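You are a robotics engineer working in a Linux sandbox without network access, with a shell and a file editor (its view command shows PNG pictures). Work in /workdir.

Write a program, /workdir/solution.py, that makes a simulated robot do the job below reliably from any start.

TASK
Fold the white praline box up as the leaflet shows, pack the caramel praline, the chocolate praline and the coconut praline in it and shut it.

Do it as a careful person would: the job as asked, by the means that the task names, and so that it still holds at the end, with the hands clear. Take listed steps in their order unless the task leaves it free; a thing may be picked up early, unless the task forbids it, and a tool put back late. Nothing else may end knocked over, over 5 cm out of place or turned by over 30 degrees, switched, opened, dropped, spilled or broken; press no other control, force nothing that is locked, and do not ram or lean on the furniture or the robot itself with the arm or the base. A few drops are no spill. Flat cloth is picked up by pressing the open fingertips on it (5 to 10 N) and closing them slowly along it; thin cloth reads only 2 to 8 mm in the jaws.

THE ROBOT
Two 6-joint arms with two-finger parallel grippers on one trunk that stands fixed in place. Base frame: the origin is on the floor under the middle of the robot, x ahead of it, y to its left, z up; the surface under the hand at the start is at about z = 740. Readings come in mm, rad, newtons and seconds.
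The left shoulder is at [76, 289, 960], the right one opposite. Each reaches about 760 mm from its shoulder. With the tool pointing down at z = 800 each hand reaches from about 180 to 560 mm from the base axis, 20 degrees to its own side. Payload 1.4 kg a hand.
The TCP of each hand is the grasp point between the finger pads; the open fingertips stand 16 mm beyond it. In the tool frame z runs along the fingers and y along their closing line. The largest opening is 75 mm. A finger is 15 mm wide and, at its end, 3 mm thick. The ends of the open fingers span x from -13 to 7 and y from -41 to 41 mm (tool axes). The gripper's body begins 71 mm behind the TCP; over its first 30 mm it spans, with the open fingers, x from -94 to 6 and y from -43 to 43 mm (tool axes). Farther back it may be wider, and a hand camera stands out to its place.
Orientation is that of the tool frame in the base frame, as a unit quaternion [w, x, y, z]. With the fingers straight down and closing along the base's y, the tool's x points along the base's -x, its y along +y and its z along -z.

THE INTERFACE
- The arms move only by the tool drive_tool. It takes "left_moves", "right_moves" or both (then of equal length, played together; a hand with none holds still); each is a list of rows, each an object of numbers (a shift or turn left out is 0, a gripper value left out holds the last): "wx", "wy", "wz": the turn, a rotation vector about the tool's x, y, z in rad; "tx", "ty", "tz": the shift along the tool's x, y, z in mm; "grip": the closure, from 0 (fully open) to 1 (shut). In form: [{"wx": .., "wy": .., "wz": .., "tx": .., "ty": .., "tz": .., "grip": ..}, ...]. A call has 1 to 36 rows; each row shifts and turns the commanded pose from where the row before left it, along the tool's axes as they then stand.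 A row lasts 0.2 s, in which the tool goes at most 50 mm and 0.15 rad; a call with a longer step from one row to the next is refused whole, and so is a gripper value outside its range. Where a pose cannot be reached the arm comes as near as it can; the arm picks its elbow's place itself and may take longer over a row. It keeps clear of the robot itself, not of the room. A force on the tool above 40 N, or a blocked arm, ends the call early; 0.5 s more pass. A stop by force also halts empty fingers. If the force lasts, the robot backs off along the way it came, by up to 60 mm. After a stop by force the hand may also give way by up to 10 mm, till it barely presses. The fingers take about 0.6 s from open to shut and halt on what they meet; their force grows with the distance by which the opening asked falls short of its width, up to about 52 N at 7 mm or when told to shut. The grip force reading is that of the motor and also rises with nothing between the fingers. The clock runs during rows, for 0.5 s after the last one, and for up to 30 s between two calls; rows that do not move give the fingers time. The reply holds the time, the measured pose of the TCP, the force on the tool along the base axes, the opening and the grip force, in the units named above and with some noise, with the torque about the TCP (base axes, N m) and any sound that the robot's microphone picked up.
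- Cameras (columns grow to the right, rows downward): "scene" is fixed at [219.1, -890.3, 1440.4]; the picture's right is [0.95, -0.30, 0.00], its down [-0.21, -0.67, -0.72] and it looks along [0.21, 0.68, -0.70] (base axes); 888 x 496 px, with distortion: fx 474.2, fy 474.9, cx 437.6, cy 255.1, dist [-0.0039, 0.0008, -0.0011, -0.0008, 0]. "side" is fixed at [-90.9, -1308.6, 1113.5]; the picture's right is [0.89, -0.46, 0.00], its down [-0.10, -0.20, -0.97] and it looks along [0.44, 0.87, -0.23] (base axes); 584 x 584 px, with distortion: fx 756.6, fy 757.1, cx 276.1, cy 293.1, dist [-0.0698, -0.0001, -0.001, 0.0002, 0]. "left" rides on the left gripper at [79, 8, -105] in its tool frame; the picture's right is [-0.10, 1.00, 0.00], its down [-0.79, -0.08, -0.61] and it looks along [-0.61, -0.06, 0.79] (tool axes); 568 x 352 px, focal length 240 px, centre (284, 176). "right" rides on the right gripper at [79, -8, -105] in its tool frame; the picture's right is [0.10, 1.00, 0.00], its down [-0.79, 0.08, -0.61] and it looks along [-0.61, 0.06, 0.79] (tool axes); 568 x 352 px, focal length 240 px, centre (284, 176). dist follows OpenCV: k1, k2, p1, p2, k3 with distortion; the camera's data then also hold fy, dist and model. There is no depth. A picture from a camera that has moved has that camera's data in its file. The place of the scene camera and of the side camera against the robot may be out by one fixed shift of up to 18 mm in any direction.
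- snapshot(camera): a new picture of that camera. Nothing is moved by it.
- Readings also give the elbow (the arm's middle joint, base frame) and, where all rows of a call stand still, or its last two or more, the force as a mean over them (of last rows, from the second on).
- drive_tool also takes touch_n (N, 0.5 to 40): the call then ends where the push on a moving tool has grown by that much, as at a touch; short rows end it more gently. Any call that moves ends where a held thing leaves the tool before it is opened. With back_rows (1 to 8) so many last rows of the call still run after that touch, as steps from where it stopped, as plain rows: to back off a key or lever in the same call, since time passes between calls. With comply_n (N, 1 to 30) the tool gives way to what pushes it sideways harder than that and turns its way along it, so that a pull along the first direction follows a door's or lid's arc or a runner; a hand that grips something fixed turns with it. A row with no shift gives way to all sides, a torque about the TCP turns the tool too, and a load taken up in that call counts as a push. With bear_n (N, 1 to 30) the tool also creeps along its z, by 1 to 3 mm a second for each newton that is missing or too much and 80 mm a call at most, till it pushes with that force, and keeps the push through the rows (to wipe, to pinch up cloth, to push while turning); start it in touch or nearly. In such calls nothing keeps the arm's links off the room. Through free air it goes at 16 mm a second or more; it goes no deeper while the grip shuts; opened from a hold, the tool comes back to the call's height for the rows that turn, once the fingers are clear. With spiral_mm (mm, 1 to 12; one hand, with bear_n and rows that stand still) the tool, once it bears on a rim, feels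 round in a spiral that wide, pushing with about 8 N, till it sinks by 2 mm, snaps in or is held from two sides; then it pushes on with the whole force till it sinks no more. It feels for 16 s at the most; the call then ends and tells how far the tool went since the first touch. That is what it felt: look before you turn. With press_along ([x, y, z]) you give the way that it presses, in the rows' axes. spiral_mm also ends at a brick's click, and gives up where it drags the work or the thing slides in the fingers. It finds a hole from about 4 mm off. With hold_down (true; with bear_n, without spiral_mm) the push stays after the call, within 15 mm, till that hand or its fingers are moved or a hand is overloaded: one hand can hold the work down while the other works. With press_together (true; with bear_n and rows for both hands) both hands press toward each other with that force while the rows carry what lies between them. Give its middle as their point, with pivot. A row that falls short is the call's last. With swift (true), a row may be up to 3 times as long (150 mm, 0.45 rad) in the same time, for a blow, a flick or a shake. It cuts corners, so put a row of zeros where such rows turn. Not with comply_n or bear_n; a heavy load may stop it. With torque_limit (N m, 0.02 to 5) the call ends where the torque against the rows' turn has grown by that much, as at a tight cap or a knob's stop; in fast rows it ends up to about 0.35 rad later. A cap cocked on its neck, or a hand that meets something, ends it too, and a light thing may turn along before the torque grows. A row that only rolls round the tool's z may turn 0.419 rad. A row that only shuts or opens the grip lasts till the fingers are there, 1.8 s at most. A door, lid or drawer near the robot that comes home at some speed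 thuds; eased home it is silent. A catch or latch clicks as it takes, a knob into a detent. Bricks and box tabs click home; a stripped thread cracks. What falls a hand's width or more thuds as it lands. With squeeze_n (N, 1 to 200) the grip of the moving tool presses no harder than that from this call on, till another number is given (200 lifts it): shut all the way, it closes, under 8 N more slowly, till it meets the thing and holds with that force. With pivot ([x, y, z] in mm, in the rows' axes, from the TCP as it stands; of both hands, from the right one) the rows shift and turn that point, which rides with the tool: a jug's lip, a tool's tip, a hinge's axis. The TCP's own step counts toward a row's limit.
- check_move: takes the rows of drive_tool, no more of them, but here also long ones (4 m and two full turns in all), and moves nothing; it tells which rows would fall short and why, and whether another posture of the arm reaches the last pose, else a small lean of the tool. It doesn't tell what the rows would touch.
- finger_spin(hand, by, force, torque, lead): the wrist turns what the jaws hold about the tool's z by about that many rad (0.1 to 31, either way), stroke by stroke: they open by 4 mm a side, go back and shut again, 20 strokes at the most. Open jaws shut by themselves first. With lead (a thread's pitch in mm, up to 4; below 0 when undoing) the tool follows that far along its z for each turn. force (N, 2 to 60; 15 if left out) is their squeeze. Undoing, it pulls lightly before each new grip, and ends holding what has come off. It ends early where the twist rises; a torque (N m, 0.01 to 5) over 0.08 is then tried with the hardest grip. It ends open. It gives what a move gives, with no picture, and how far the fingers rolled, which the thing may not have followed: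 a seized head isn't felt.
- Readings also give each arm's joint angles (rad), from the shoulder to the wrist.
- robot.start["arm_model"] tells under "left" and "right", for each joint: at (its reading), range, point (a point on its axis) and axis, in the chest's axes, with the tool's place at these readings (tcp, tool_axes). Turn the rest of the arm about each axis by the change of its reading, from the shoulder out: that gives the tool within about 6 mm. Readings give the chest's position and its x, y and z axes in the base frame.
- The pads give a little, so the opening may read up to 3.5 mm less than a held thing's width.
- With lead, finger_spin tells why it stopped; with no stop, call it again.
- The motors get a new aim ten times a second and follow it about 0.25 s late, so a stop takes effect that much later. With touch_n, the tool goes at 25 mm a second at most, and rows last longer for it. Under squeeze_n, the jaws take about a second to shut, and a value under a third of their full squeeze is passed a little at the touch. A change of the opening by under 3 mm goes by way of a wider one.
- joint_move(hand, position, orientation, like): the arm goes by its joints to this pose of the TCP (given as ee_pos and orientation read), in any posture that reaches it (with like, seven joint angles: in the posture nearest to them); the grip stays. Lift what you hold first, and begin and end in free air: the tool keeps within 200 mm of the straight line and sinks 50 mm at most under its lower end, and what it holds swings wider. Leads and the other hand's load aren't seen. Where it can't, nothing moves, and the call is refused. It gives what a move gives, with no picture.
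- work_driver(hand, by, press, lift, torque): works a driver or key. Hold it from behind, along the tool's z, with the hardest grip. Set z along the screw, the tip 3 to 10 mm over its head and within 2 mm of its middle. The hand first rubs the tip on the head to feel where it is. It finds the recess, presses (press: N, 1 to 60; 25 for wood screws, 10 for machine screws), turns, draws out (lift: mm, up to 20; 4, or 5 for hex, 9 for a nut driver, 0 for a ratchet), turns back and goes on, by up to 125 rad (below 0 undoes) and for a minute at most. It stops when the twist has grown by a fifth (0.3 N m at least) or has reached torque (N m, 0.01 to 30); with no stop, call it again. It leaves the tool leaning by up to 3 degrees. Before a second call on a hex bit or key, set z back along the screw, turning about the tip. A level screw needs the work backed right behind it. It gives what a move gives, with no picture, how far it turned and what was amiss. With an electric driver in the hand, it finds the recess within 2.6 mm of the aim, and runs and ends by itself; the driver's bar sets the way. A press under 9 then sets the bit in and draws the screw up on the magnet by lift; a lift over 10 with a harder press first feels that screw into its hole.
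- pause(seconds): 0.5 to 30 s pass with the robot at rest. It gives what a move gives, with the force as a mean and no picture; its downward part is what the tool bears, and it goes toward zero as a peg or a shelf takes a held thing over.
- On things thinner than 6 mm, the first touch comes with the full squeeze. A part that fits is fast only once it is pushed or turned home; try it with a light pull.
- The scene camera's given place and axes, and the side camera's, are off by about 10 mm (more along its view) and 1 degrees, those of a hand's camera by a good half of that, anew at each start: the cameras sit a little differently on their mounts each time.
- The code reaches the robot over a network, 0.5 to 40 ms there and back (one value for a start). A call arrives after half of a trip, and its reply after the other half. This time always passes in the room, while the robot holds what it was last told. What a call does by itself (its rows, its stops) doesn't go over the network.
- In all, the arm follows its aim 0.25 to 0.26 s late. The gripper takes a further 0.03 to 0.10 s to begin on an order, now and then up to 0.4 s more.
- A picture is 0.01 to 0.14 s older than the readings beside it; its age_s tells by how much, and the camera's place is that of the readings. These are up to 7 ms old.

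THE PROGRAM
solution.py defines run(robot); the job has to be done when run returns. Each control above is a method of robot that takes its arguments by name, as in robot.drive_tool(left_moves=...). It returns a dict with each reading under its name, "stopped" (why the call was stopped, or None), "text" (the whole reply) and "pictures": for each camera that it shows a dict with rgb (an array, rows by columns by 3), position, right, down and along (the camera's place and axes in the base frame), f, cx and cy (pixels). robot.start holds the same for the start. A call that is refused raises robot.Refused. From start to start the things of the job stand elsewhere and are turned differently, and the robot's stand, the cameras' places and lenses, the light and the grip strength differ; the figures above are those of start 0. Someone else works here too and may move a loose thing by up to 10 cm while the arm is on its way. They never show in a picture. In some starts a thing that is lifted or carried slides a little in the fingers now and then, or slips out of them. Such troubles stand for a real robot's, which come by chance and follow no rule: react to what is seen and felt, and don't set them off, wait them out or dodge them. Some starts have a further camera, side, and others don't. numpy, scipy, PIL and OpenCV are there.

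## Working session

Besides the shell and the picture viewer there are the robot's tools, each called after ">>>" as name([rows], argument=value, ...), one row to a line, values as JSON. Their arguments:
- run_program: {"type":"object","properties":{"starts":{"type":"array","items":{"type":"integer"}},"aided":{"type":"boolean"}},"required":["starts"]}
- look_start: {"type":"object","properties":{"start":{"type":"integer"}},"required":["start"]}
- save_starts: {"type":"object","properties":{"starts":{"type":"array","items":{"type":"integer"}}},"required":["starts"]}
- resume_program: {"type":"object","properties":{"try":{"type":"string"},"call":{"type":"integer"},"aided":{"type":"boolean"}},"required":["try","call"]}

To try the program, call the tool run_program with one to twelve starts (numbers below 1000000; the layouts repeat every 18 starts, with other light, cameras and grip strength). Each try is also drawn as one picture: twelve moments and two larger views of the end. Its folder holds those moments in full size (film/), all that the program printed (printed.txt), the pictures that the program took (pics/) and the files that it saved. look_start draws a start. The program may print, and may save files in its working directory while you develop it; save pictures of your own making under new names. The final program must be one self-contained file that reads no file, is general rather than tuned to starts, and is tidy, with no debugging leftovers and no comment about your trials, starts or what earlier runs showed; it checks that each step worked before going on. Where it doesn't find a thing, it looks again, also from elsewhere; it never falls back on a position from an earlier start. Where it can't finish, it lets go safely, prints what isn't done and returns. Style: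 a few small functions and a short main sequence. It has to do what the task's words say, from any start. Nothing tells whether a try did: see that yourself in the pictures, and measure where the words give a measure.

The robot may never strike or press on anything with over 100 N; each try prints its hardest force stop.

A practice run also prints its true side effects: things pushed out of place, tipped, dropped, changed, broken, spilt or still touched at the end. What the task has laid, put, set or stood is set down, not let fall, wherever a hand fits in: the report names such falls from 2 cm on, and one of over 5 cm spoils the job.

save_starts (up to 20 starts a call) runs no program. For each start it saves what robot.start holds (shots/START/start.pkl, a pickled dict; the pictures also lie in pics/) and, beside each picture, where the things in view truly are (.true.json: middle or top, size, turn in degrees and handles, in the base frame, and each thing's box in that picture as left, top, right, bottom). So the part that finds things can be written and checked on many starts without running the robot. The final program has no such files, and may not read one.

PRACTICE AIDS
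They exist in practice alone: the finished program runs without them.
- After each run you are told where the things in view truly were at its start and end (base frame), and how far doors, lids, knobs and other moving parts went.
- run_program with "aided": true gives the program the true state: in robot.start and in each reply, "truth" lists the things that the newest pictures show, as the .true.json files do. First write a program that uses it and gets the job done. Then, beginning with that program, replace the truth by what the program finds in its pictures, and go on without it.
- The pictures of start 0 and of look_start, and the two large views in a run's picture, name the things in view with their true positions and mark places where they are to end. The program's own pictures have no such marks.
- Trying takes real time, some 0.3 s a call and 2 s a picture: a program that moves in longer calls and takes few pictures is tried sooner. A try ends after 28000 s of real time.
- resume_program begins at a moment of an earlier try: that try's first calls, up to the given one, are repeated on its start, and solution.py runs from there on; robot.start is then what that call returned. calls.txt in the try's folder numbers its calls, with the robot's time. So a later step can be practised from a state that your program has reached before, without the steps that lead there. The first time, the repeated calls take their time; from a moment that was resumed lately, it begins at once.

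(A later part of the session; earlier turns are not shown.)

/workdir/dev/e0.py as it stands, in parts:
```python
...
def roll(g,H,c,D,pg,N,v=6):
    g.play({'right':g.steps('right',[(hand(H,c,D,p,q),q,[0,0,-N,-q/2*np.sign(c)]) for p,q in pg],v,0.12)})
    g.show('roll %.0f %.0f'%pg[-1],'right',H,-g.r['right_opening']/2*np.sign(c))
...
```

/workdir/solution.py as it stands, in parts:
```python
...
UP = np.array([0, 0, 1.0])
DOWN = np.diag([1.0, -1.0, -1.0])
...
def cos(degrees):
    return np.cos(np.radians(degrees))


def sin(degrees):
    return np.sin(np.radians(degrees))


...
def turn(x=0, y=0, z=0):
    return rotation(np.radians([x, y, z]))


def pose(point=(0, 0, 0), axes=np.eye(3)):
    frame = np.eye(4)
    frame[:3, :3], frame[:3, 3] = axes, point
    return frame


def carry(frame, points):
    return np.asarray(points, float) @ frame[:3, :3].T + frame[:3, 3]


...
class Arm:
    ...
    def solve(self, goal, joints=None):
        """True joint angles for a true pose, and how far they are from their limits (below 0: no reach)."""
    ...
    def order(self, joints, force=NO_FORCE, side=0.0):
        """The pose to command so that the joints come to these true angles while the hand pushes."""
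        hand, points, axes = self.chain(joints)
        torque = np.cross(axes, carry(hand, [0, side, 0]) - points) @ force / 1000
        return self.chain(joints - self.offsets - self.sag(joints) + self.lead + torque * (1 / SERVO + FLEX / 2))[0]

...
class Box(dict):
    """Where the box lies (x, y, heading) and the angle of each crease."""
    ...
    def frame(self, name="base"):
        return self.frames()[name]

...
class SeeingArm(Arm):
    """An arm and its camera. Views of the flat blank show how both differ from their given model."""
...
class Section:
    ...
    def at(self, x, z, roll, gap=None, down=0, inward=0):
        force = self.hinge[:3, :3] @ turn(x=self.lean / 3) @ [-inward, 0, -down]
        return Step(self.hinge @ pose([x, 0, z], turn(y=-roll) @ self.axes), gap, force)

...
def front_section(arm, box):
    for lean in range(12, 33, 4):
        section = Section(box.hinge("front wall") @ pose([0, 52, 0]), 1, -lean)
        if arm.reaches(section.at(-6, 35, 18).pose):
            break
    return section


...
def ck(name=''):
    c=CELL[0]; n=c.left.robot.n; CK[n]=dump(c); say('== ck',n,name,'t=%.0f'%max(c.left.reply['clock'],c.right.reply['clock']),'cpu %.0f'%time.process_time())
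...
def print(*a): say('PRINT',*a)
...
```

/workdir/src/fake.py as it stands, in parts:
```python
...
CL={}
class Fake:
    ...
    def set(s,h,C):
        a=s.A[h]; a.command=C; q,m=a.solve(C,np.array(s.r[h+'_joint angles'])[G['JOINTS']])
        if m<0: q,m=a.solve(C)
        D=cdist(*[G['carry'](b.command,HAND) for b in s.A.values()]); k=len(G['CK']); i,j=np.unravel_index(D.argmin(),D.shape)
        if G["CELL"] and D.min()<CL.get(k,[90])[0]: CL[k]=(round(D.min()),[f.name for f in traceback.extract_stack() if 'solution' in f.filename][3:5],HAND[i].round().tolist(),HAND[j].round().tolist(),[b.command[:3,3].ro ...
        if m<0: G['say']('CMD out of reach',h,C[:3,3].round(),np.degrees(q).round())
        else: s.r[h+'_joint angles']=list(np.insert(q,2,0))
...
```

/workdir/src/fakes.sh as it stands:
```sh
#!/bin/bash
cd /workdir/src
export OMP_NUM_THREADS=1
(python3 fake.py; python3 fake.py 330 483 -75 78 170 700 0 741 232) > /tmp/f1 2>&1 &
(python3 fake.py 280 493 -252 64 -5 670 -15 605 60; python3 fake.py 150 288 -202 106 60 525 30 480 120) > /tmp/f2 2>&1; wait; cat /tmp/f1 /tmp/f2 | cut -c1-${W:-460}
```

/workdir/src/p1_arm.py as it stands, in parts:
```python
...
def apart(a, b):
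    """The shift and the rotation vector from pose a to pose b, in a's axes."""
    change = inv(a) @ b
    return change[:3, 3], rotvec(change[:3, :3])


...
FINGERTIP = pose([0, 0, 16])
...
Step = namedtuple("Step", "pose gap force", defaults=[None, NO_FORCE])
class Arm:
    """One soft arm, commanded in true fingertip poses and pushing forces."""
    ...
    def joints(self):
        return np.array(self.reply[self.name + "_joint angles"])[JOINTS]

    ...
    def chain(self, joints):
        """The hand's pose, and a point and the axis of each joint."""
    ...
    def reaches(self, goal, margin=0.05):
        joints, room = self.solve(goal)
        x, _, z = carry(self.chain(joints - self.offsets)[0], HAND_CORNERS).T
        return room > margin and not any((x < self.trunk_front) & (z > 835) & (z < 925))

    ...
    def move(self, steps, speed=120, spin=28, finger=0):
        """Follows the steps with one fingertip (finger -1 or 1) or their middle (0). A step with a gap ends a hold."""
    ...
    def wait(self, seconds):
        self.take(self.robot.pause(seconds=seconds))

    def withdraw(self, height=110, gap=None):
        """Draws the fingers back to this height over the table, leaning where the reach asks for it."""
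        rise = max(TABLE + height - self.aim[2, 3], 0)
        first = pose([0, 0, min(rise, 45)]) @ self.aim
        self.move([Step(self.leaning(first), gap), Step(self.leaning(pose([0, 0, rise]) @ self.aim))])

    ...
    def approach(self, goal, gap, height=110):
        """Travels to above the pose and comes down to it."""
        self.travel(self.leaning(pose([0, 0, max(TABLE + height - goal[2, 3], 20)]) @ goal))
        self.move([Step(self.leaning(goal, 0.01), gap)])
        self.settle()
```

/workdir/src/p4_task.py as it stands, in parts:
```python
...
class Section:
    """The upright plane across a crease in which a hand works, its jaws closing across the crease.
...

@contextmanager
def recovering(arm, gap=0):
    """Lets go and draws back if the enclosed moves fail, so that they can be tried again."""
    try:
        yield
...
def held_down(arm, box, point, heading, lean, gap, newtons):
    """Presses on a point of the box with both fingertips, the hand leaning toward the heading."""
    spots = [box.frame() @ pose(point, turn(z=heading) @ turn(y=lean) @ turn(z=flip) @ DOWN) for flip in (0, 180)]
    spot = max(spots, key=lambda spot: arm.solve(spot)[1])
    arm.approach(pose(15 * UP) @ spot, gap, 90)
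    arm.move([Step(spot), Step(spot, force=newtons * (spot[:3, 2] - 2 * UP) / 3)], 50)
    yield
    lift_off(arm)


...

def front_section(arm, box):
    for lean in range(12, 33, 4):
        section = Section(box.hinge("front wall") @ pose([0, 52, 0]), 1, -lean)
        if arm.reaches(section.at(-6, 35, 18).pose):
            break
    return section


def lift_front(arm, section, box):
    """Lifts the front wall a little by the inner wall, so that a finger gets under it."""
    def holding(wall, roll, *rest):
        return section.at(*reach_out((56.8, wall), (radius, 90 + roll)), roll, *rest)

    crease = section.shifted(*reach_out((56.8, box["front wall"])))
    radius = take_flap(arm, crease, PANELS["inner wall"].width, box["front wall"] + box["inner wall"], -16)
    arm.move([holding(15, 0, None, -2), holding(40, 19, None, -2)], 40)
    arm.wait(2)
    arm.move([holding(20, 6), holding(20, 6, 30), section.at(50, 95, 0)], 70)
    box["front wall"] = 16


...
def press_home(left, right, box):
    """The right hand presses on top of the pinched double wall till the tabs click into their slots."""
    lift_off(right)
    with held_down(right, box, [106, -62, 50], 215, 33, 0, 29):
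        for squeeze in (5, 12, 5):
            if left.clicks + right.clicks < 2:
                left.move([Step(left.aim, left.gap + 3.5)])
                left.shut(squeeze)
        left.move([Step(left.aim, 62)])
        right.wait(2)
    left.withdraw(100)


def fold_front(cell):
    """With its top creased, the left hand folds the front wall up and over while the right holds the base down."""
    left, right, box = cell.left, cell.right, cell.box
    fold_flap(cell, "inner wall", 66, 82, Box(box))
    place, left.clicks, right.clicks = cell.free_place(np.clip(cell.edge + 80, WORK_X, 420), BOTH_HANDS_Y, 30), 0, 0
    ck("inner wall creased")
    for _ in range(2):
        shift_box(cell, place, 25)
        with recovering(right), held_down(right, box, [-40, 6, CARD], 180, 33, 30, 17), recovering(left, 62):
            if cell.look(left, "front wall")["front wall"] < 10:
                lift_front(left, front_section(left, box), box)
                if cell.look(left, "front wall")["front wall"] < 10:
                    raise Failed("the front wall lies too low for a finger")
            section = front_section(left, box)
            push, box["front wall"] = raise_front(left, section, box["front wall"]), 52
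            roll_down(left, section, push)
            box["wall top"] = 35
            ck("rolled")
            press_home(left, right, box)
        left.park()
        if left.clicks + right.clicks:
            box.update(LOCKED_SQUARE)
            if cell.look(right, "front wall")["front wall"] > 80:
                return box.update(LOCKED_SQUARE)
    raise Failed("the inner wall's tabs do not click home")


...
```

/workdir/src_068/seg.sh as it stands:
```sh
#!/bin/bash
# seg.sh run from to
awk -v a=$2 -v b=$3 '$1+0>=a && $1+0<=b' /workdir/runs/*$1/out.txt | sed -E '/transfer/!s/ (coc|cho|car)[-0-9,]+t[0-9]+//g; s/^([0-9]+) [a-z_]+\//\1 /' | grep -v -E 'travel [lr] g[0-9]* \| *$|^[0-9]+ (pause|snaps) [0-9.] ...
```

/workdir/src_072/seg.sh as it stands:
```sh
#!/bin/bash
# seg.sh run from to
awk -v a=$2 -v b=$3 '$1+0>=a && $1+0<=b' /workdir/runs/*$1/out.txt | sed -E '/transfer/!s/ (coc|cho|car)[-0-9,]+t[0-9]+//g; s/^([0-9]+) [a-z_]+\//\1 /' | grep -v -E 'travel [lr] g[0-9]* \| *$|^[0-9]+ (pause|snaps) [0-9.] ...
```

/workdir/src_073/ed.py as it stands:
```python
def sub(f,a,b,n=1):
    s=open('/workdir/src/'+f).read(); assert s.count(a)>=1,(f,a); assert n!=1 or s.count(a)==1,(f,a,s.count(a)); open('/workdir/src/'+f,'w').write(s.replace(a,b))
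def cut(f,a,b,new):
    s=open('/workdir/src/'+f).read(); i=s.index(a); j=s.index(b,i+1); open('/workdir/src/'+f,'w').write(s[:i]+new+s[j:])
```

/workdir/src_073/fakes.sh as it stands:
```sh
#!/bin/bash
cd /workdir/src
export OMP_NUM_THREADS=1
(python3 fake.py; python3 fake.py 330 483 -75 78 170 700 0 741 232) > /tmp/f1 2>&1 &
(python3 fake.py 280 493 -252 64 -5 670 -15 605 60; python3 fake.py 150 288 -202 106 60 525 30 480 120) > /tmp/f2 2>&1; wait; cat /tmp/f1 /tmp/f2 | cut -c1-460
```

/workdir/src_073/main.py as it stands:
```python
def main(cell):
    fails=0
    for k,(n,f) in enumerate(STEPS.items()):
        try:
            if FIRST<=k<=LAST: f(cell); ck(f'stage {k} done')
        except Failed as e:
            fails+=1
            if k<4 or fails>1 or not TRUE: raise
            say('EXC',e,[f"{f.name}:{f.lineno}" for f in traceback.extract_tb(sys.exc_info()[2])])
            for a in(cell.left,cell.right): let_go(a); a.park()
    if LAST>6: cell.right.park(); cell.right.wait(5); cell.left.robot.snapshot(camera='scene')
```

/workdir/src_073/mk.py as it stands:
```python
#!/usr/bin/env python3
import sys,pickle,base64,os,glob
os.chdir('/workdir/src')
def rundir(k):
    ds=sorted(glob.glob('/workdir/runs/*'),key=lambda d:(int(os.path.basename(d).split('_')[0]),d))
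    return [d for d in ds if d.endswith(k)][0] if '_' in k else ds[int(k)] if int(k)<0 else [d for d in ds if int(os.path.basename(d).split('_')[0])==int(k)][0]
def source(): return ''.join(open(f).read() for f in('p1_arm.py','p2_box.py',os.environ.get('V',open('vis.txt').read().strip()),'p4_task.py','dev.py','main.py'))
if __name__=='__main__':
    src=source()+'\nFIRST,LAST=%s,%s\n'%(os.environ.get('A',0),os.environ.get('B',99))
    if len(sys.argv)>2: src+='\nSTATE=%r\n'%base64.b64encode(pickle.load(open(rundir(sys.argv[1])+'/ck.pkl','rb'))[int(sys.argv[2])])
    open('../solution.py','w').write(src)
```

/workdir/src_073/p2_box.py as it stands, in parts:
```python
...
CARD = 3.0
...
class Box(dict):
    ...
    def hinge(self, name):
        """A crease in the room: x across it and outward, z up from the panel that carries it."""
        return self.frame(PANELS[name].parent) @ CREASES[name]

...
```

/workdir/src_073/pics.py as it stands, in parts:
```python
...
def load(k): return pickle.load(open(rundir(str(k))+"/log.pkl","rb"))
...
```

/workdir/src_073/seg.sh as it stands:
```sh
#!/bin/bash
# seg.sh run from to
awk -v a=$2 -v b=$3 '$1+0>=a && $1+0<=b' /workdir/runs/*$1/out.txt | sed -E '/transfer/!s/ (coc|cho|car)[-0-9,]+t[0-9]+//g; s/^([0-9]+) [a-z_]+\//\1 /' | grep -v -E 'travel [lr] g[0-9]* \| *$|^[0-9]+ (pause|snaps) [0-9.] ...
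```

```bash
cd /workdir/src; cat > t2.py <<'E'
import pickle,sys,numpy as np
G={}; exec(compile(open('/workdir/solution.py').read(),'solution.py','exec'),G); globals().update(G); del print
from scipy.spatial.distance import cdist
def grid(x,y,z): return [[a,b,c] for a in np.linspace(*x) for b in np.linspace(*y) for c in np.linspace(*z)]
HAND=np.array(grid((-94,6,11),(-45,45,10),(-87,-120,4))+[[-44+36*np.cos(t),36*np.sin(t),z] for t in np.arange(0,6.28,.3) for z in range(-130,-281,-14)]+grid((60,100,5),(-22,22,5),(-105,-150,5))+grid((-45,6,6),(-40,40,9),(-45,-45,1))+grid((-68,6,6),(-42,42,9),(-66,-66,1))+grid((0,0,1),(-25,25,3),(0,0,1)))
for run in('073_start0',):
  C=pickle.load(open(f'/workdir/runs/{run}/ck.pkl','rb')); S=pickle.loads(C[max(C)])
  L=SeeingArm.__new__(SeeingArm); L.__dict__.update(S['arms']['left']); R=SeeingArm.__new__(SeeingArm); R.__dict__.update(S['arms']['right'])
  for x,y in((370,-130),(400,-130),(420,-130),(400,-190)):
    box=Box(S['box'],x=x,y=y,heading=90); sec=front_section(L,box)
    for heading,lean in((215,33),(230,33),(240,33),(230,25)):
      out=[]
      for flip in(0,180):
        spot=box.frame() @ pose([106,-62,50], turn(z=heading) @ turn(y=lean) @ turn(z=flip) @ DOWN); q,m=R.solve(spot); R.lead=np.zeros(6)
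        cmd=R.order(q,29*(spot[:3,2]-2*UP)/3); qc,mc=R.solve(R.base@cmd,q)
        out+=[spot[:3,0].round(1).tolist(),np.degrees(q).round().astype(int).tolist(),round(m,2),round(mc,2),round(norm(cmd[:3,3]-spot[:3,3])),[round(cdist(carry(spot,HAND),carry(sec.at(-5,z,0).pose,HAND)).min()) for z in(2,20,40)]]
      print(x,y,sec.lean,heading,lean,*out)
print(spot[:3,2])
E
python3 t2.py
```

```text
370 -130 -12 215 33 [0.5, -0.7, -0.5] [29, 54, 68, 63, 57, -97] 0.34 0.33 107 [4, 5, 1] [-0.5, 0.7, 0.5] [20, 63, 61, 66, 58, 72] 0.37 0.44 123 [24, 29, 20]
370 -130 -12 230 33 [0.6, -0.5, -0.5] [29, 61, 54, 78, 59, -114] 0.05 0.03 104 [6, 7, 4] [-0.6, 0.5, 0.5] [22, 84, 21, 93, 61, 57] -0.11 0.03 119 [34, 34, 19]
370 -130 -12 240 33 [0.7, -0.4, -0.5] [30, 68, 42, 89, 61, -125] -0.14 -0.15 102 [9, 7, 5] [-0.7, 0.4, 0.5] [22, 149, 14, 534, 63, 49] -1 -7.63 297 [38, 35, 19]
370 -130 -12 230 25 [0.7, -0.6, -0.4] [32, 56, 61, 71, 66, -110] 0.13 0.11 107 [2, 4, 2] [-0.7, 0.6, 0.4] [23, 71, 42, 80, 67, 61] 0.13 0.23 116 [26, 22, 6]
400 -130 -12 215 33 [0.5, -0.7, -0.5] [27, 62, 53, 71, 57, -99] 0.28 0.29 115 [4, 5, 1] [-0.5, 0.7, 0.5] [19, 74, 41, 76, 58, 71] 0.18 0.26 131 [24, 29, 20]
400 -130 -12 230 33 [0.6, -0.5, -0.5] [28, 75, 28, 92, 59, -116] -0.09 -0.05 111 [6, 7, 4] [-0.6, 0.5, 0.5] [20, 141, 14, 523, 61, 57] -1 -1 330 [34, 34, 19]
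400 -130 -12 240 33 [0.7, -0.4, -0.5] [28, 98, 14, 484, 62, -126] -1 -6.57 211 [9, 7, 5] [-0.7, 0.4, 0.5] [21, 157, 14, 541, 63, 48] -1 -7.89 324 [38, 35, 19]
400 -130 -12 230 25 [0.7, -0.6, -0.4] [30, 66, 44, 80, 66, -112] 0.09 0.08 114 [2, 4, 2] [-0.7, 0.6, 0.4] [22, 119, 14, 499, 67, 60] -1 -12.97 307 [26, 22, 6]
420 -130 -12 215 33 [0.5, -0.7, -0.5] [26, 69, 38, 79, 57, -101] 0.14 0.15 120 [4, 5, 1] [-0.5, 0.7, 0.5] [18, 95, 14, 101, 58, 70] -1 -0.03 187 [24, 29, 20]
420 -130 -12 230 33 [0.6, -0.5, -0.5] [27, 100, 14, 482, 59, -117] -1 -6.52 231 [6, 7, 4] [-0.6, 0.5, 0.5] [19, 155, 14, 538, 61, 57] -1 -7.8 346 [34, 34, 19]
420 -130 -12 240 33 [0.7, -0.4, -0.5] [27, 117, 14, 507, 62, -127] -1 -13.06 339 [9, 7, 5] [-0.7, 0.4, 0.5] [20, 168, 14, 552, 64, 47] -1 -8.26 367 [38, 35, 19]
420 -130 -12 230 25 [0.7, -0.6, -0.4] [29, 79, 16, 94, 66, -113] -0.13 -0.11 118 [2, 4, 2] [-0.7, 0.6, 0.4] [21, 147, 14, 531, 67, 60] -1 -1 350 [26, 22, 6]
400 -190 -20 215 33 [0.5, -0.7, -0.5] [21, 56, 64, 70, 58, -107] 0.17 0.16 103 [16, 12, 9] [-0.5, 0.7, 0.5] [12, 69, 50, 76, 59, 63] 0.2 0.31 119 [40, 42, 34]
400 -190 -20 230 33 [0.6, -0.5, -0.5] [21, 64, 49, 85, 61, -123] -0.11 -0.12 101 [20, 15, 10] [-0.6, 0.5, 0.5] [14, 133, 14, 517, 63, 50] -1 -1 297 [52, 42, 33]
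400 -190 -20 240 33 [0.7, -0.4, -0.5] [22, 71, 37, 95, 64, -133] -0.28 -0.3 99 [24, 18, 13] [-0.7, 0.4, 0.5] [15, 154, 14, 539, 66, 42] -1 -7.82 284 [55, 42, 33]
400 -190 -20 230 25 [0.7, -0.6, -0.4] [24, 57, 60, 75, 67, -118] -0.02 -0.04 104 [10, 2, 4] [-0.7, 0.6, 0.4] [16, 79, 27, 90, 69, 53] -0.05 0.09 113 [42, 27, 18]
[-0.32374437  0.27165378 -0.90630779]
```

```bash
cd /workdir/src; python3 - <<'E'
s=open('t2.py').read()
s=s.replace("sec=front_section(L,box)","sec=Section(box.hinge('front wall') @ pose([0, 48, 0]), 1, -28)").replace("((215,33),(230,33),(240,33),(230,25))","((180,24),(195,24),(210,24),(195,30))").replace("in(0,180)","in(180,)").replace("[106,-62,50]","[106,-42,50]").replace("print(x,y,sec.lean","print(x,y,[L.reaches(sec.at(*p).pose) for p in((-5,20,2),(30,30,-45),(57,12,-12),(38,50,19))]")
open('t2.py','w').write(s)
E
python3 t2.py; cat > t1.py <<'E'
import pickle,glob,sys,numpy as np
exec(open('p1_arm.py').read())
rows=[]
for d in sorted(glob.glob('/workdir/runs/0[4567]*')):
    try: open(d+'/out.txt'); L=pickle.load(open(d+'/log.pkl','rb'))
    except Exception: continue
    out={int(l.split()[0]):l for l in open(d+'/out.txt') if l.split() and l.split()[0].isdigit()}
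    for e in L:
        if isinstance(e,dict) and e.get('h') and e['name']=='drive_tool' and 'cmd' in e:
            r=e['r']; h=e['h']; q=r[h+'_orientation']; T=pose(r[h+'_ee_pos'],Rotation.from_quat(np.roll(q,-1)).as_matrix())@FINGERTIP
            s,w=apart(T,e['cmd']); o=out.get(e['n'],'')
            rows.append(('blocked' in o,round(norm(s)),round(np.degrees(norm(w))),d[-10:],e['n'],e['tag'],np.round(r[h+'_force']).tolist(),'stop' in o))
for r in [r for r in sorted(rows) if not r[-1]][-8:]: print(*r)
for r in [r for r in sorted(rows,key=lambda r:r[2]) if not r[-1]][-6:]: print(*r)
for r in [r for r in sorted(rows) if r[0]]: print(*r)
E
python3 t1.py
```

```text
370 -130 [True, True, True, True] 180 24 [0.0, 0.9, 0.4] [25, 37, 106, 27, 68, 117] 0.04 0.05 139 [5, 3, 3]
370 -130 [True, True, True, True] 195 24 [-0.2, 0.9, 0.4] [23, 44, 94, 39, 66, 99] 0.34 0.36 127 [14, 13, 16]
370 -130 [True, True, True, True] 210 24 [-0.5, 0.8, 0.4] [23, 51, 80, 53, 66, 83] 0.6 0.62 118 [25, 25, 16]
370 -130 [True, True, True, True] 195 30 [-0.2, 0.8, 0.5] [21, 45, 95, 37, 60, 97] 0.37 0.39 128 [15, 16, 23]
400 -130 [True, True, True, True] 180 24 [0.0, 0.9, 0.4] [23, 42, 97, 31, 67, 115] 0.07 0.08 146 [5, 3, 3]
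400 -130 [True, True, True, True] 195 24 [-0.2, 0.9, 0.4] [22, 49, 84, 45, 66, 98] 0.37 0.39 134 [14, 13, 16]
400 -130 [True, True, True, True] 210 24 [-0.5, 0.8, 0.4] [22, 58, 67, 59, 66, 81] 0.48 0.51 126 [25, 25, 16]
400 -130 [True, True, True, True] 195 30 [-0.2, 0.8, 0.5] [20, 50, 85, 43, 60, 96] 0.4 0.42 135 [15, 16, 23]
420 -130 [True, True, True, True] 180 24 [0.0, 0.9, 0.4] [22, 46, 91, 35, 67, 114] 0.09 0.1 151 [5, 3, 3]
420 -130 [True, True, True, True] 195 24 [-0.2, 0.9, 0.4] [21, 53, 76, 49, 66, 97] 0.39 0.4 140 [14, 13, 16]
420 -130 [True, True, True, True] 210 24 [-0.5, 0.8, 0.4] [21, 63, 57, 65, 66, 80] 0.39 0.42 131 [25, 25, 16]
420 -130 [True, True, True, True] 195 30 [-0.2, 0.8, 0.5] [19, 55, 77, 47, 60, 95] 0.42 0.44 140 [15, 16, 23]
400 -190 [True, True, True, True] 180 24 [0.0, 0.9, 0.4] [15, 40, 102, 33, 66, 106] 0.22 0.23 129 [5, 3, 3]
400 -190 [True, True, True, True] 195 24 [-0.2, 0.9, 0.4] [14, 46, 89, 45, 66, 89] 0.52 0.53 119 [14, 13, 16]
400 -190 [True, True, True, True] 210 24 [-0.5, 0.8, 0.4] [15, 54, 74, 59, 66, 73] 0.49 0.55 112 [25, 25, 16]
400 -190 [True, True, True, True] 195 30 [-0.2, 0.8, 0.5] [12, 48, 89, 45, 60, 87] 0.56 0.57 120 [15, 16, 23]
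[-0.12940952  0.48296291 -0.8660254 ]
False 107 19 067_start6 164 fold_flap/press_ove [-2.0, 0.0, 17.0] False
False 108 19 58_start13 227 fold_flap/press_ove [3.0, 0.0, 13.0] False
False 109 20 067_start4 133 fold_flap/press_ove [-2.0, -1.0, 16.0] False
False 112 14 47_start13 183 pinch_hom [3.0, -3.0, 27.0] False
False 118 22 52_start13 301 shut_lid/press_lid [3.0, -13.0, 16.0] False
False 130 24 52_start13 306 press_lid/release [2.0, -14.0, 18.0] False
False 140 10 074_start4 461 view_from/travel [1.0, 1.0, 1.0] False
False 142 26 52_start13 302 shut_lid/press_lid [-2.0, -16.0, 23.0] False
False 103 20 52_start13 300 shut_lid/press_lid [4.0, -13.0, 14.0] False
False 94 20 59_start13 383 tuck_in [-5.0, -4.0, 20.0] False
False 109 20 067_start4 133 fold_flap/press_ove [-2.0, -1.0, 16.0] False
False 118 22 52_start13 301 shut_lid/press_lid [3.0, -13.0, 16.0] False
False 130 24 52_start13 306 press_lid/release [2.0, -14.0, 18.0] False
False 142 26 52_start13 302 shut_lid/press_lid [-2.0, -16.0, 23.0] False
True 135 25 066_start4 169 fold_flap/press_ove [1.0, 0.0, -0.0] True
```

```bash
cd /workdir/src; cat > e1.py <<'E'
from ed import *
cut('p4_task.py',"def front_section","def lift_front",'''def front_section(box):
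    return Section(box.hinge("front wall") @ pose([0, 48, 0]), 1, -28)


''')
sub('p4_task.py',"front_section(left, box)","front_section(box)",2)
sub('p4_task.py',"[106, -62, 50], 215, 33, 0, 29","[107, -40, 47], 210, 26, 0, 29")
sub('fake.py',"D=cdist(*[G['carry'](b.command,HAND) for b in s.A.values()])","D=cdist(*[G['carry'](c.aim if G['CELL'] and np.linalg.norm((c:=getattr(G['CELL'][0],b.name)).force)>6 else b.command,HAND) for b in s.A.values()])")
E
python3 e1.py; ./mk.py; W=900 ./fakes.sh | sed 's/\.0//g';  A=3 B=3 ./mk.py 073_start4 306
```

```text
BEND 11 48;BEND 12 48;BEND 10 48;BEND 18 45;BEND 11 7;== ck 616 end t=1012 cpu 11;clearance [(6, ['twist_ear', 'move'], [-94, 33, -90], [100, 22, -105], [[312, -6, 718], [459, -84, 773]]), (54, ['raise_front', 'move'], [0, -25, 0], [-94, 33, -90], [[357, -74, 830], [369, -176, 715]]), (4, ['press_home', 'held_down'], [-94, 33, -90], [100, -22, -128], [[357, -36, 774], [425, -37, 742]]), (48, ['tuck_in', 'move'], [0, -25, 0], [0, 25, 0], [[403, -47, 836], [402, -137, 833]])]
BEND 11 48;BEND 10 39;BEND 10 48;BEND 17 39;BEND 10 7;== ck 685 end t=1105 cpu 22;clearance [(6, ['twist_ear', 'move'], [-94, 33, -90], [100, 0, -105], [[331, -6, 717], [482, -78, 773]]), (55, ['raise_front', 'move'], [0, -25, 0], [-94, 33, -90], [[367, -74, 830], [378, -175, 713]]), (4, ['press_home', 'withdraw'], [-74, 11, -90], [-74, 55, -90], [[368, -38, 841], [457, -19, 847]]), (48, ['tuck_in', 'move'], [0, -25, 0], [0, 25, 0], [[413, -47, 836], [412, -137, 833]])]
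BEND 11 48;BEND 12 48;BEND 10 48;BEND 17 45;BEND 10 7;== ck 631 end t=1025 cpu 14;clearance [(5, ['twist_ear', 'move'], [-94, 33, -90], [100, 22, -105], [[326, -48, 713], [460, -128, 772]]), (59, ['roll_down', 'shut'], [-94, -55, -90], [100, 0, -105], [[359, -82, 740], [379, -252, 705]]), (3, ['press_home', 'move'], [-94, 33, -120], [100, -22, -105], [[372, -107, 776], [400, -128, 691]]), (50, ['tuck_in', 'move'], [0, -25, 0], [0, 25, 0], [[418, -57, 837], [402, -147, 833]])]
BEND 10 48;BEND 19 48;BEND 10 48;BEND 17 48;BEND 12 7;== ck 646 end t=1044 cpu 10;clearance [(6, ['twist_ear', 'move'], [-94, 33, -90], [100, 22, -105], [[278, -6, 721], [454, -84, 773]]), (54, ['raise_front', 'move'], [0, -25, 0], [-94, 55, -90], [[298, -75, 832], [340, -176, 719]]), (19, ['press_home', 'held_down'], [-94, -55, -90], [6, -55, -90], [[284, -15, 749], [412, -22, 803]]), (53, ['tuck_in', 'move'], [-45, -40, -45], [0, 25, 0], [[363, -47, 836], [399, -140, 861]])]
```

>>> resume_program(try="073_start4", call=306, aided=true)

```text
start 4: the program ran to its end; ended at 606 s after 71 calls; force stops 0; side effects: none; picture: runs/076_start4/film.png
truly, at the start (base frame, mm): white praline box middle [483.0, -75.0, 741.0], turned 168.0 degrees; caramel praline middle [741.0, 232.0, 758.0], turned -86.0 degrees; white praline box inside top [483.0, -76.0, 743.0], turned 168.0 degrees; chocolate praline middle [662.0, 227.0, 758.0], turned -46.0 degrees; coconut praline middle [582.0, 222.0, 758.0], turned -6.0 degrees; white praline box right side middle [364.0, -49.0, 741.0], turned to 0.0 degrees (shut 90.0, open 0.0); white praline box right back ear middle [338.0, -172.0, 741.0], turned to 0.0 degrees (shut 90.0, open 0.0); white praline box right front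 ear middle [391.0, 76.0, 741.0], turned to -0.0 degrees (shut 90.0, open 0.0); white praline box inner wall middle [522.0, 104.0, 741.0], turned to 0.0 degrees (shut 90.0, open 0.0); white praline box wall top middle [516.0, 77.0, 741.0], turned to -0.0 degrees (shut 90.0, open 0.0); white praline box back wall middle [456.0, -198.0, 741.0], turned to -0.0 degrees (shut 90.0, open 0.0); white praline box front wall middle [510.0, 49.0, 741.0], turned to -0.0 degrees (shut 90.0, open 0.0); white praline box right lid wing middle [321.0, -297.0, 741.0], turned to 0.0 degrees (shut 90.0, open 0.0); white praline box lid middle [431.0, -317.0, 741.0], turned to -0.0 degrees (shut 90.0, open 0.0); praline board middle [662.0, 227.0, 745.0], turned 94.0 degrees; white praline box left side middle [602.0, -100.0, 741.0], turned to 0.0 degrees (shut 90.0, open 0.0)
truly, at the end (base frame, mm): white praline box middle [410.0, -119.0, 742.0], turned -178.0 degrees; caramel praline middle [741.0, 232.0, 758.0], turned -86.0 degrees; white praline box inside top [410.0, -121.0, 743.0], turned -178.0 degrees; chocolate praline middle [662.0, 227.0, 758.0], turned -46.0 degrees; coconut praline middle [582.0, 222.0, 758.0], turned -6.0 degrees; white praline box wall top middle [407.0, -20.0, 792.0], turned to 83.7 degrees (shut 90.0, open 0.0); white praline box right side middle [313.0, -122.0, 767.0], turned to 88.9 degrees (shut 90.0, open 0.0); white praline box right front ear middle [340.0, -22.0, 767.0], turned to 89.6 degrees (shut 90.0, open 0.0); white praline box inner wall middle [407.0, -24.0, 768.0], turned to 95.4 degrees (shut 90.0, open 0.0); white praline box front wall middle [407.0, -17.0, 767.0], turned to 89.4 degrees (shut 90.0, open 0.0); white praline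 box right back ear middle [344.0, -221.0, 767.0], turned to 86.9 degrees (shut 90.0, open 0.0); white praline box left front ear middle [475.0, -19.0, 767.0], turned to 89.6 degrees (shut 90.0, open 0.0); white praline box left side middle [507.0, -116.0, 767.0], turned to 88.9 degrees (shut 90.0, open 0.0); white praline box left back ear middle [482.0, -217.0, 767.0], turned to 86.6 degrees (shut 90.0, open 0.0); white praline box back wall middle [414.0, -246.0, 742.0], turned to -0.1 degrees (shut 90.0, open 0.0); white praline box lid middle [417.0, -367.0, 741.0], turned to 0.1 degrees (shut 90.0, open 0.0)
truly, parts that move: white praline box right side turns from 90 (shut) to 0 (open) degrees: 0 at the start, 0 to 88.9 on the way, 88.9 at the end; white praline box right back ear turns from 90 (shut) to 0 (open) degrees: 0 at the start, 0 to 86.9 on the way, 86.9 at the end; white praline box right front ear turns from 90 (shut) to 0 (open) degrees: -0 at the start, -0 to 92.2 on the way, 89.6 at the end; white praline box inner wall turns from 90 (shut) to 0 (open) degrees: 0 at the start, 0 to 126 on the way, 95.4 at the end; white praline box wall top turns from 90 (shut) to 0 (open) degrees: -0 at the start, -0 to 83.7 on the way, 83.7 at the end; white praline box back wall turns from 90 (shut) to 0 (open) degrees: -0 at the start, -2.2 to 0.2 on the way, -0.1 at the end; white praline box front wall turns from 90 (shut) to 0 (open) degrees: -0 at the start, -0.1 to 90.9 on the way, 89.4 at the end; white praline box right lid wing turns from 90 (shut) to 0 (open) degrees: 0 at the start, 0 to 0 on the way, 0 at the end
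```

```bash
cd /workdir/src; ./o.py 1; ./seg.sh 076_start4 331 420
```

```text
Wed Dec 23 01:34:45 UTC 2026
076_start4 309:IW125(78) sh0.74 312:IW77 >400,-130 [312 inner wall creased t=497] 315 327 334:FW2 346:FW15 [358 rolled t=577] 377:FW87 [377 stage 3 t=606] [377 end t=606]
332 travel l e -6,6,2 F 5,5,-2 g75 | 
334 LOOK FW2(0) at 2,-5,-1 sh0.96 1s
336 approach l e 2,2,-2 F -1,-1,3 g16 | 
337 take_flap l e 3,2,-2 F 1,-1,2 g16 | 
338 take_flap l e 1,1,-3 F 2,2,8 g2 | 403,-128 FF83 WT0 IW79
339 shut l e 1,1,-3 F 0,1,8 g2/59 | 
340 lift_fron l e 2,2,-4 F 8,5,-2 g2/59 | FW31 WT2 IW77
342 lift_fron l e 0,-1,-1 F 0,0,-3 g30 | FW14 WT1 IW78
344 travel l e -1,1,0 F 7,7,-4 g74 | 
346 LOOK FW15(14) at 2,-5,-2 sh0.96 1s
348 approach l e 2,2,-2 F 1,-1,5 g74 | 
349 raise_fro l e 2,2,0 F 6,6,11 g74 | 
350 raise_fro l e 1,0,-1 F 6,3,2 g75 | FS78 NF88 FF88 FW85
351 raise_fro l e 2,0,-2 F 6,3,0 g75 | FW86
352 raise_fro l e 1,0,-2 F 7,2,2 g75 | FF89
353 raise_fro l e 0,0,-1 F 8,3,-1 g75 | NF89 FW88
354 roll_down l e -3,0,3 F 8,5,3 g42 | NS78 NF92 FF92 FW91 WT2 IW85
355 roll_down l e -14,-1,14 F 5,3,11 g38 | NS82 FS82 NF91 FF91 WT11 IW109
356 roll_down l e -5,-3,6 F -2,0,10 g21 | NS86 FS86 NF90 FF90 FW90 WT24 IW126
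357 roll_down l e -3,-4,5 F -4,0,9 g14 | NS87 FS87 WT39 IW125
358 shut l e 1,-3,3 F -3,-1,5 g9/27 | FW91 WT52 IW124
359 lift_off r e 3,0,4 F -2,2,8 g30 | NS88 FS88 WT56 IW122
360 withdraw r e 2,1,1 F 0,-1,-5 g30 | 403,-127 t1 WT57 BW-1
361 travel r g30 | 410,-121 WT58 IW121 BW-2 the left forearm leant on something, up to 20 N
362 approach r e 1,1,1 F -1,6,1 g0 | 
363 held_down r e 1,7,-2 F -4,1,29 g0 | h92 t2 FW90 WT59 IW120
364 press_hom l e 4,-5,4 F 2,1,1 g13 | FW89 WT71 IW102
365 shut l e 5,-6,4 F 1,-2,0 g10/9 | t1 NS89 FS89 FW90 WT75 IW105 BW-1
366 press_hom l e 3,-3,4 F 2,2,0 g14 | WT82 IW97 heard: click, click
367 shut l e 6,-3,4 F 2,1,0 g9/16 | WT83 IW98
368 press_hom l e 5,-2,4 F 2,-1,1 g62 | IW97
369 pause 2 | 410,-120 WT84 IW96
370 lift_off r e 2,3,6 F -3,6,5 g0 | FW89 IW95
371 withdraw r e -1,-2,-3 F -1,3,-2 g0 | t0 BW0
372 withdraw l e 3,-2,-1 F 0,-1,-4 g62 | 
375 travel r e -2,3,3 F 2,-2,2 g75 | 
377 LOOK FW87(89) at 4,-4,-2 sh0.94 1s
```

```bash
cd /workdir/src; cat > e1.py <<'E'
from ed import *
cut('fake.py',"        D=cdist(","        if m<0: G['say']","")
cut('fake.py',"HAND=np","CL={}",'''HAND=np.array(grid((-94,6,8),(-47,47,7),(-87,-120,3))+[[-44+36*np.cos(t),36*np.sin(t),z] for t in np.arange(0,6.28,.52) for z in range(-130,-281,-20)]+grid((58,102,4),(-28,28,4),(-103,-150,4))+grid((-45,6,4),(-40,40,5),(-45,-45,1))+grid((-68,6,5),(-42,42,5),(-66,-66,1))+grid((0,0,1),(-25,25,3),(0,0,1)))
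def clear(a,T):
    if np.linalg.norm(T[:3,3]-a.other.aim[:3,3])>400: return
    D=cdist(G['carry'](T,HAND),G['carry'](a.other.aim,HAND)); i,j=np.unravel_index(D.argmin(),D.shape)
    k='/'.join([f.name[:9] for f in traceback.extract_stack() if 'solution' in f.filename and f.name!='move'][3:][-3:])
    if D.min()<CL.get(k,[45])[0]: CL[k]=(round(D.min()),k,a.name[0],G['f3'](HAND[i]),G['f3'](HAND[j]))
_order,_travel=Arm.order,Arm.travel
def order(a,q,*k): clear(a,a.base@a.chain(q)[0]); return _order(a,q,*k)
def travel(a,goal,*k):
    for q in np.linspace(a.joints(),a.solve(goal)[0],12): clear(a,a.base@a.chain(q)[0])
    _travel(a,goal,*k)
Arm.order,Arm.travel=order,travel
''')
sub('p4_task.py','''    spots = [box.frame() @ pose(point, turn(z=heading) @ turn(y=lean) @ turn(z=flip) @ DOWN) for flip in (0, 180)]
    spot = max(spots, key=lambda spot: arm.solve(spot)[1])
    arm.approach(pose(15 * UP) @ spot, gap, 90)
''','''    arm.approach(pose(15 * UP) @ spot, gap, 85)
''')
sub('p4_task.py','''@contextmanager
def held_down(arm, box, point, heading, lean, gap, newtons):
    """Presses on a point of the box with both fingertips, the hand leaning toward the heading."""
''','''def on_box(box, point, heading, lean):
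    """A hand's pose at a point of the box, with its camera and its lean toward the heading."""
    return box.frame() @ pose(point, turn(z=heading) @ turn(y=lean) @ DOWN)


@contextmanager
def held_down(arm, spot, gap, newtons):
''')
sub('p4_task.py',"held_down(right, box, [-40, 6, CARD], 180, 33, 30, 17)","held_down(right, on_box(box, [-40, 6, CARD], 180, 33), 30, 17)")
sub('p4_task.py','''    with held_down(right, box, [107, -40, 47], 210, 26, 0, 29):
''','''    behind = on_box(box, [-45, -50, 90], 30, -26)
    right.travel(behind)
    with held_down(right, on_box(box, [107, -50, 47], 30, -26), 0, 29):
''')
sub('p4_task.py','''        right.wait(2)
    left.withdraw(100)''','''        right.wait(5)
    right.travel(behind)
    left.withdraw(100)''')
sub('p4_task.py',"(5, 12, 5)","(5, 10, 5, 10, 5)")
sub('p4_task.py',"left.move([Step(left.aim, 62)])","left.move([Step(left.aim, 62, -2 * UP)])")
E
python3 e1.py; cat > t1.py <<'E'
exec(open('t2.py').read().split('  for x,y')[0])
for x,y in((370,-130),(400,-200),(420,-245)):
  box=Box(S['box'],x=x,y=y,heading=90)
  for o in(-1,1):
    print(x,y,o,[(np.degrees(q).round().tolist(),round(m,2)) for flip in(0,180) for q,m in[L.solve(box.frame() @ pose([182,64*o,3], turn(z=5+25*o) @ turn(y=35) @ turn(z=flip) @ DOWN))]])
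E
python3 t1.py;  H=0.7 python3 vt.py 2 1.4 076_start4:309:t 076_start4:309:f
```

```text
370 -130 -1 [([24.0, 49.0, 87.0, 41.0, 54.0, -85.0], np.float64(0.62)), ([14.0, 57.0, 84.0, 42.0, 54.0, 83.0], np.float64(0.56))]
370 -130 1 [([40.0, 20.0, 144.0, -18.0, 78.0, -16.0], np.float64(0.54)), ([34.0, 30.0, 159.0, -42.0, 75.0, 159.0], np.float64(-0.76))]
400 -200 -1 [([30.0, 60.0, 65.0, 48.0, 55.0, -78.0], np.float64(0.71)), ([22.0, 66.0, 65.0, 47.0, 54.0, 92.0], np.float64(0.41))]
400 -200 1 [([46.0, 30.0, 126.0, -11.0, 81.0, -11.0], np.float64(0.85)), ([43.0, 34.0, 144.0, -32.0, 79.0, 166.0], np.float64(-0.89))]
420 -245 -1 [([33.0, 73.0, 39.0, 59.0, 55.0, -74.0], np.float64(0.43)), ([25.0, 76.0, 45.0, 55.0, 54.0, 97.0], np.float64(0.33))]
420 -245 1 [([48.0, 37.0, 113.0, -5.0, 83.0, -9.0], np.float64(1.07)), ([46.0, 38.0, 132.0, -25.0, 81.0, 169.0], np.float64(-0.94))]
```

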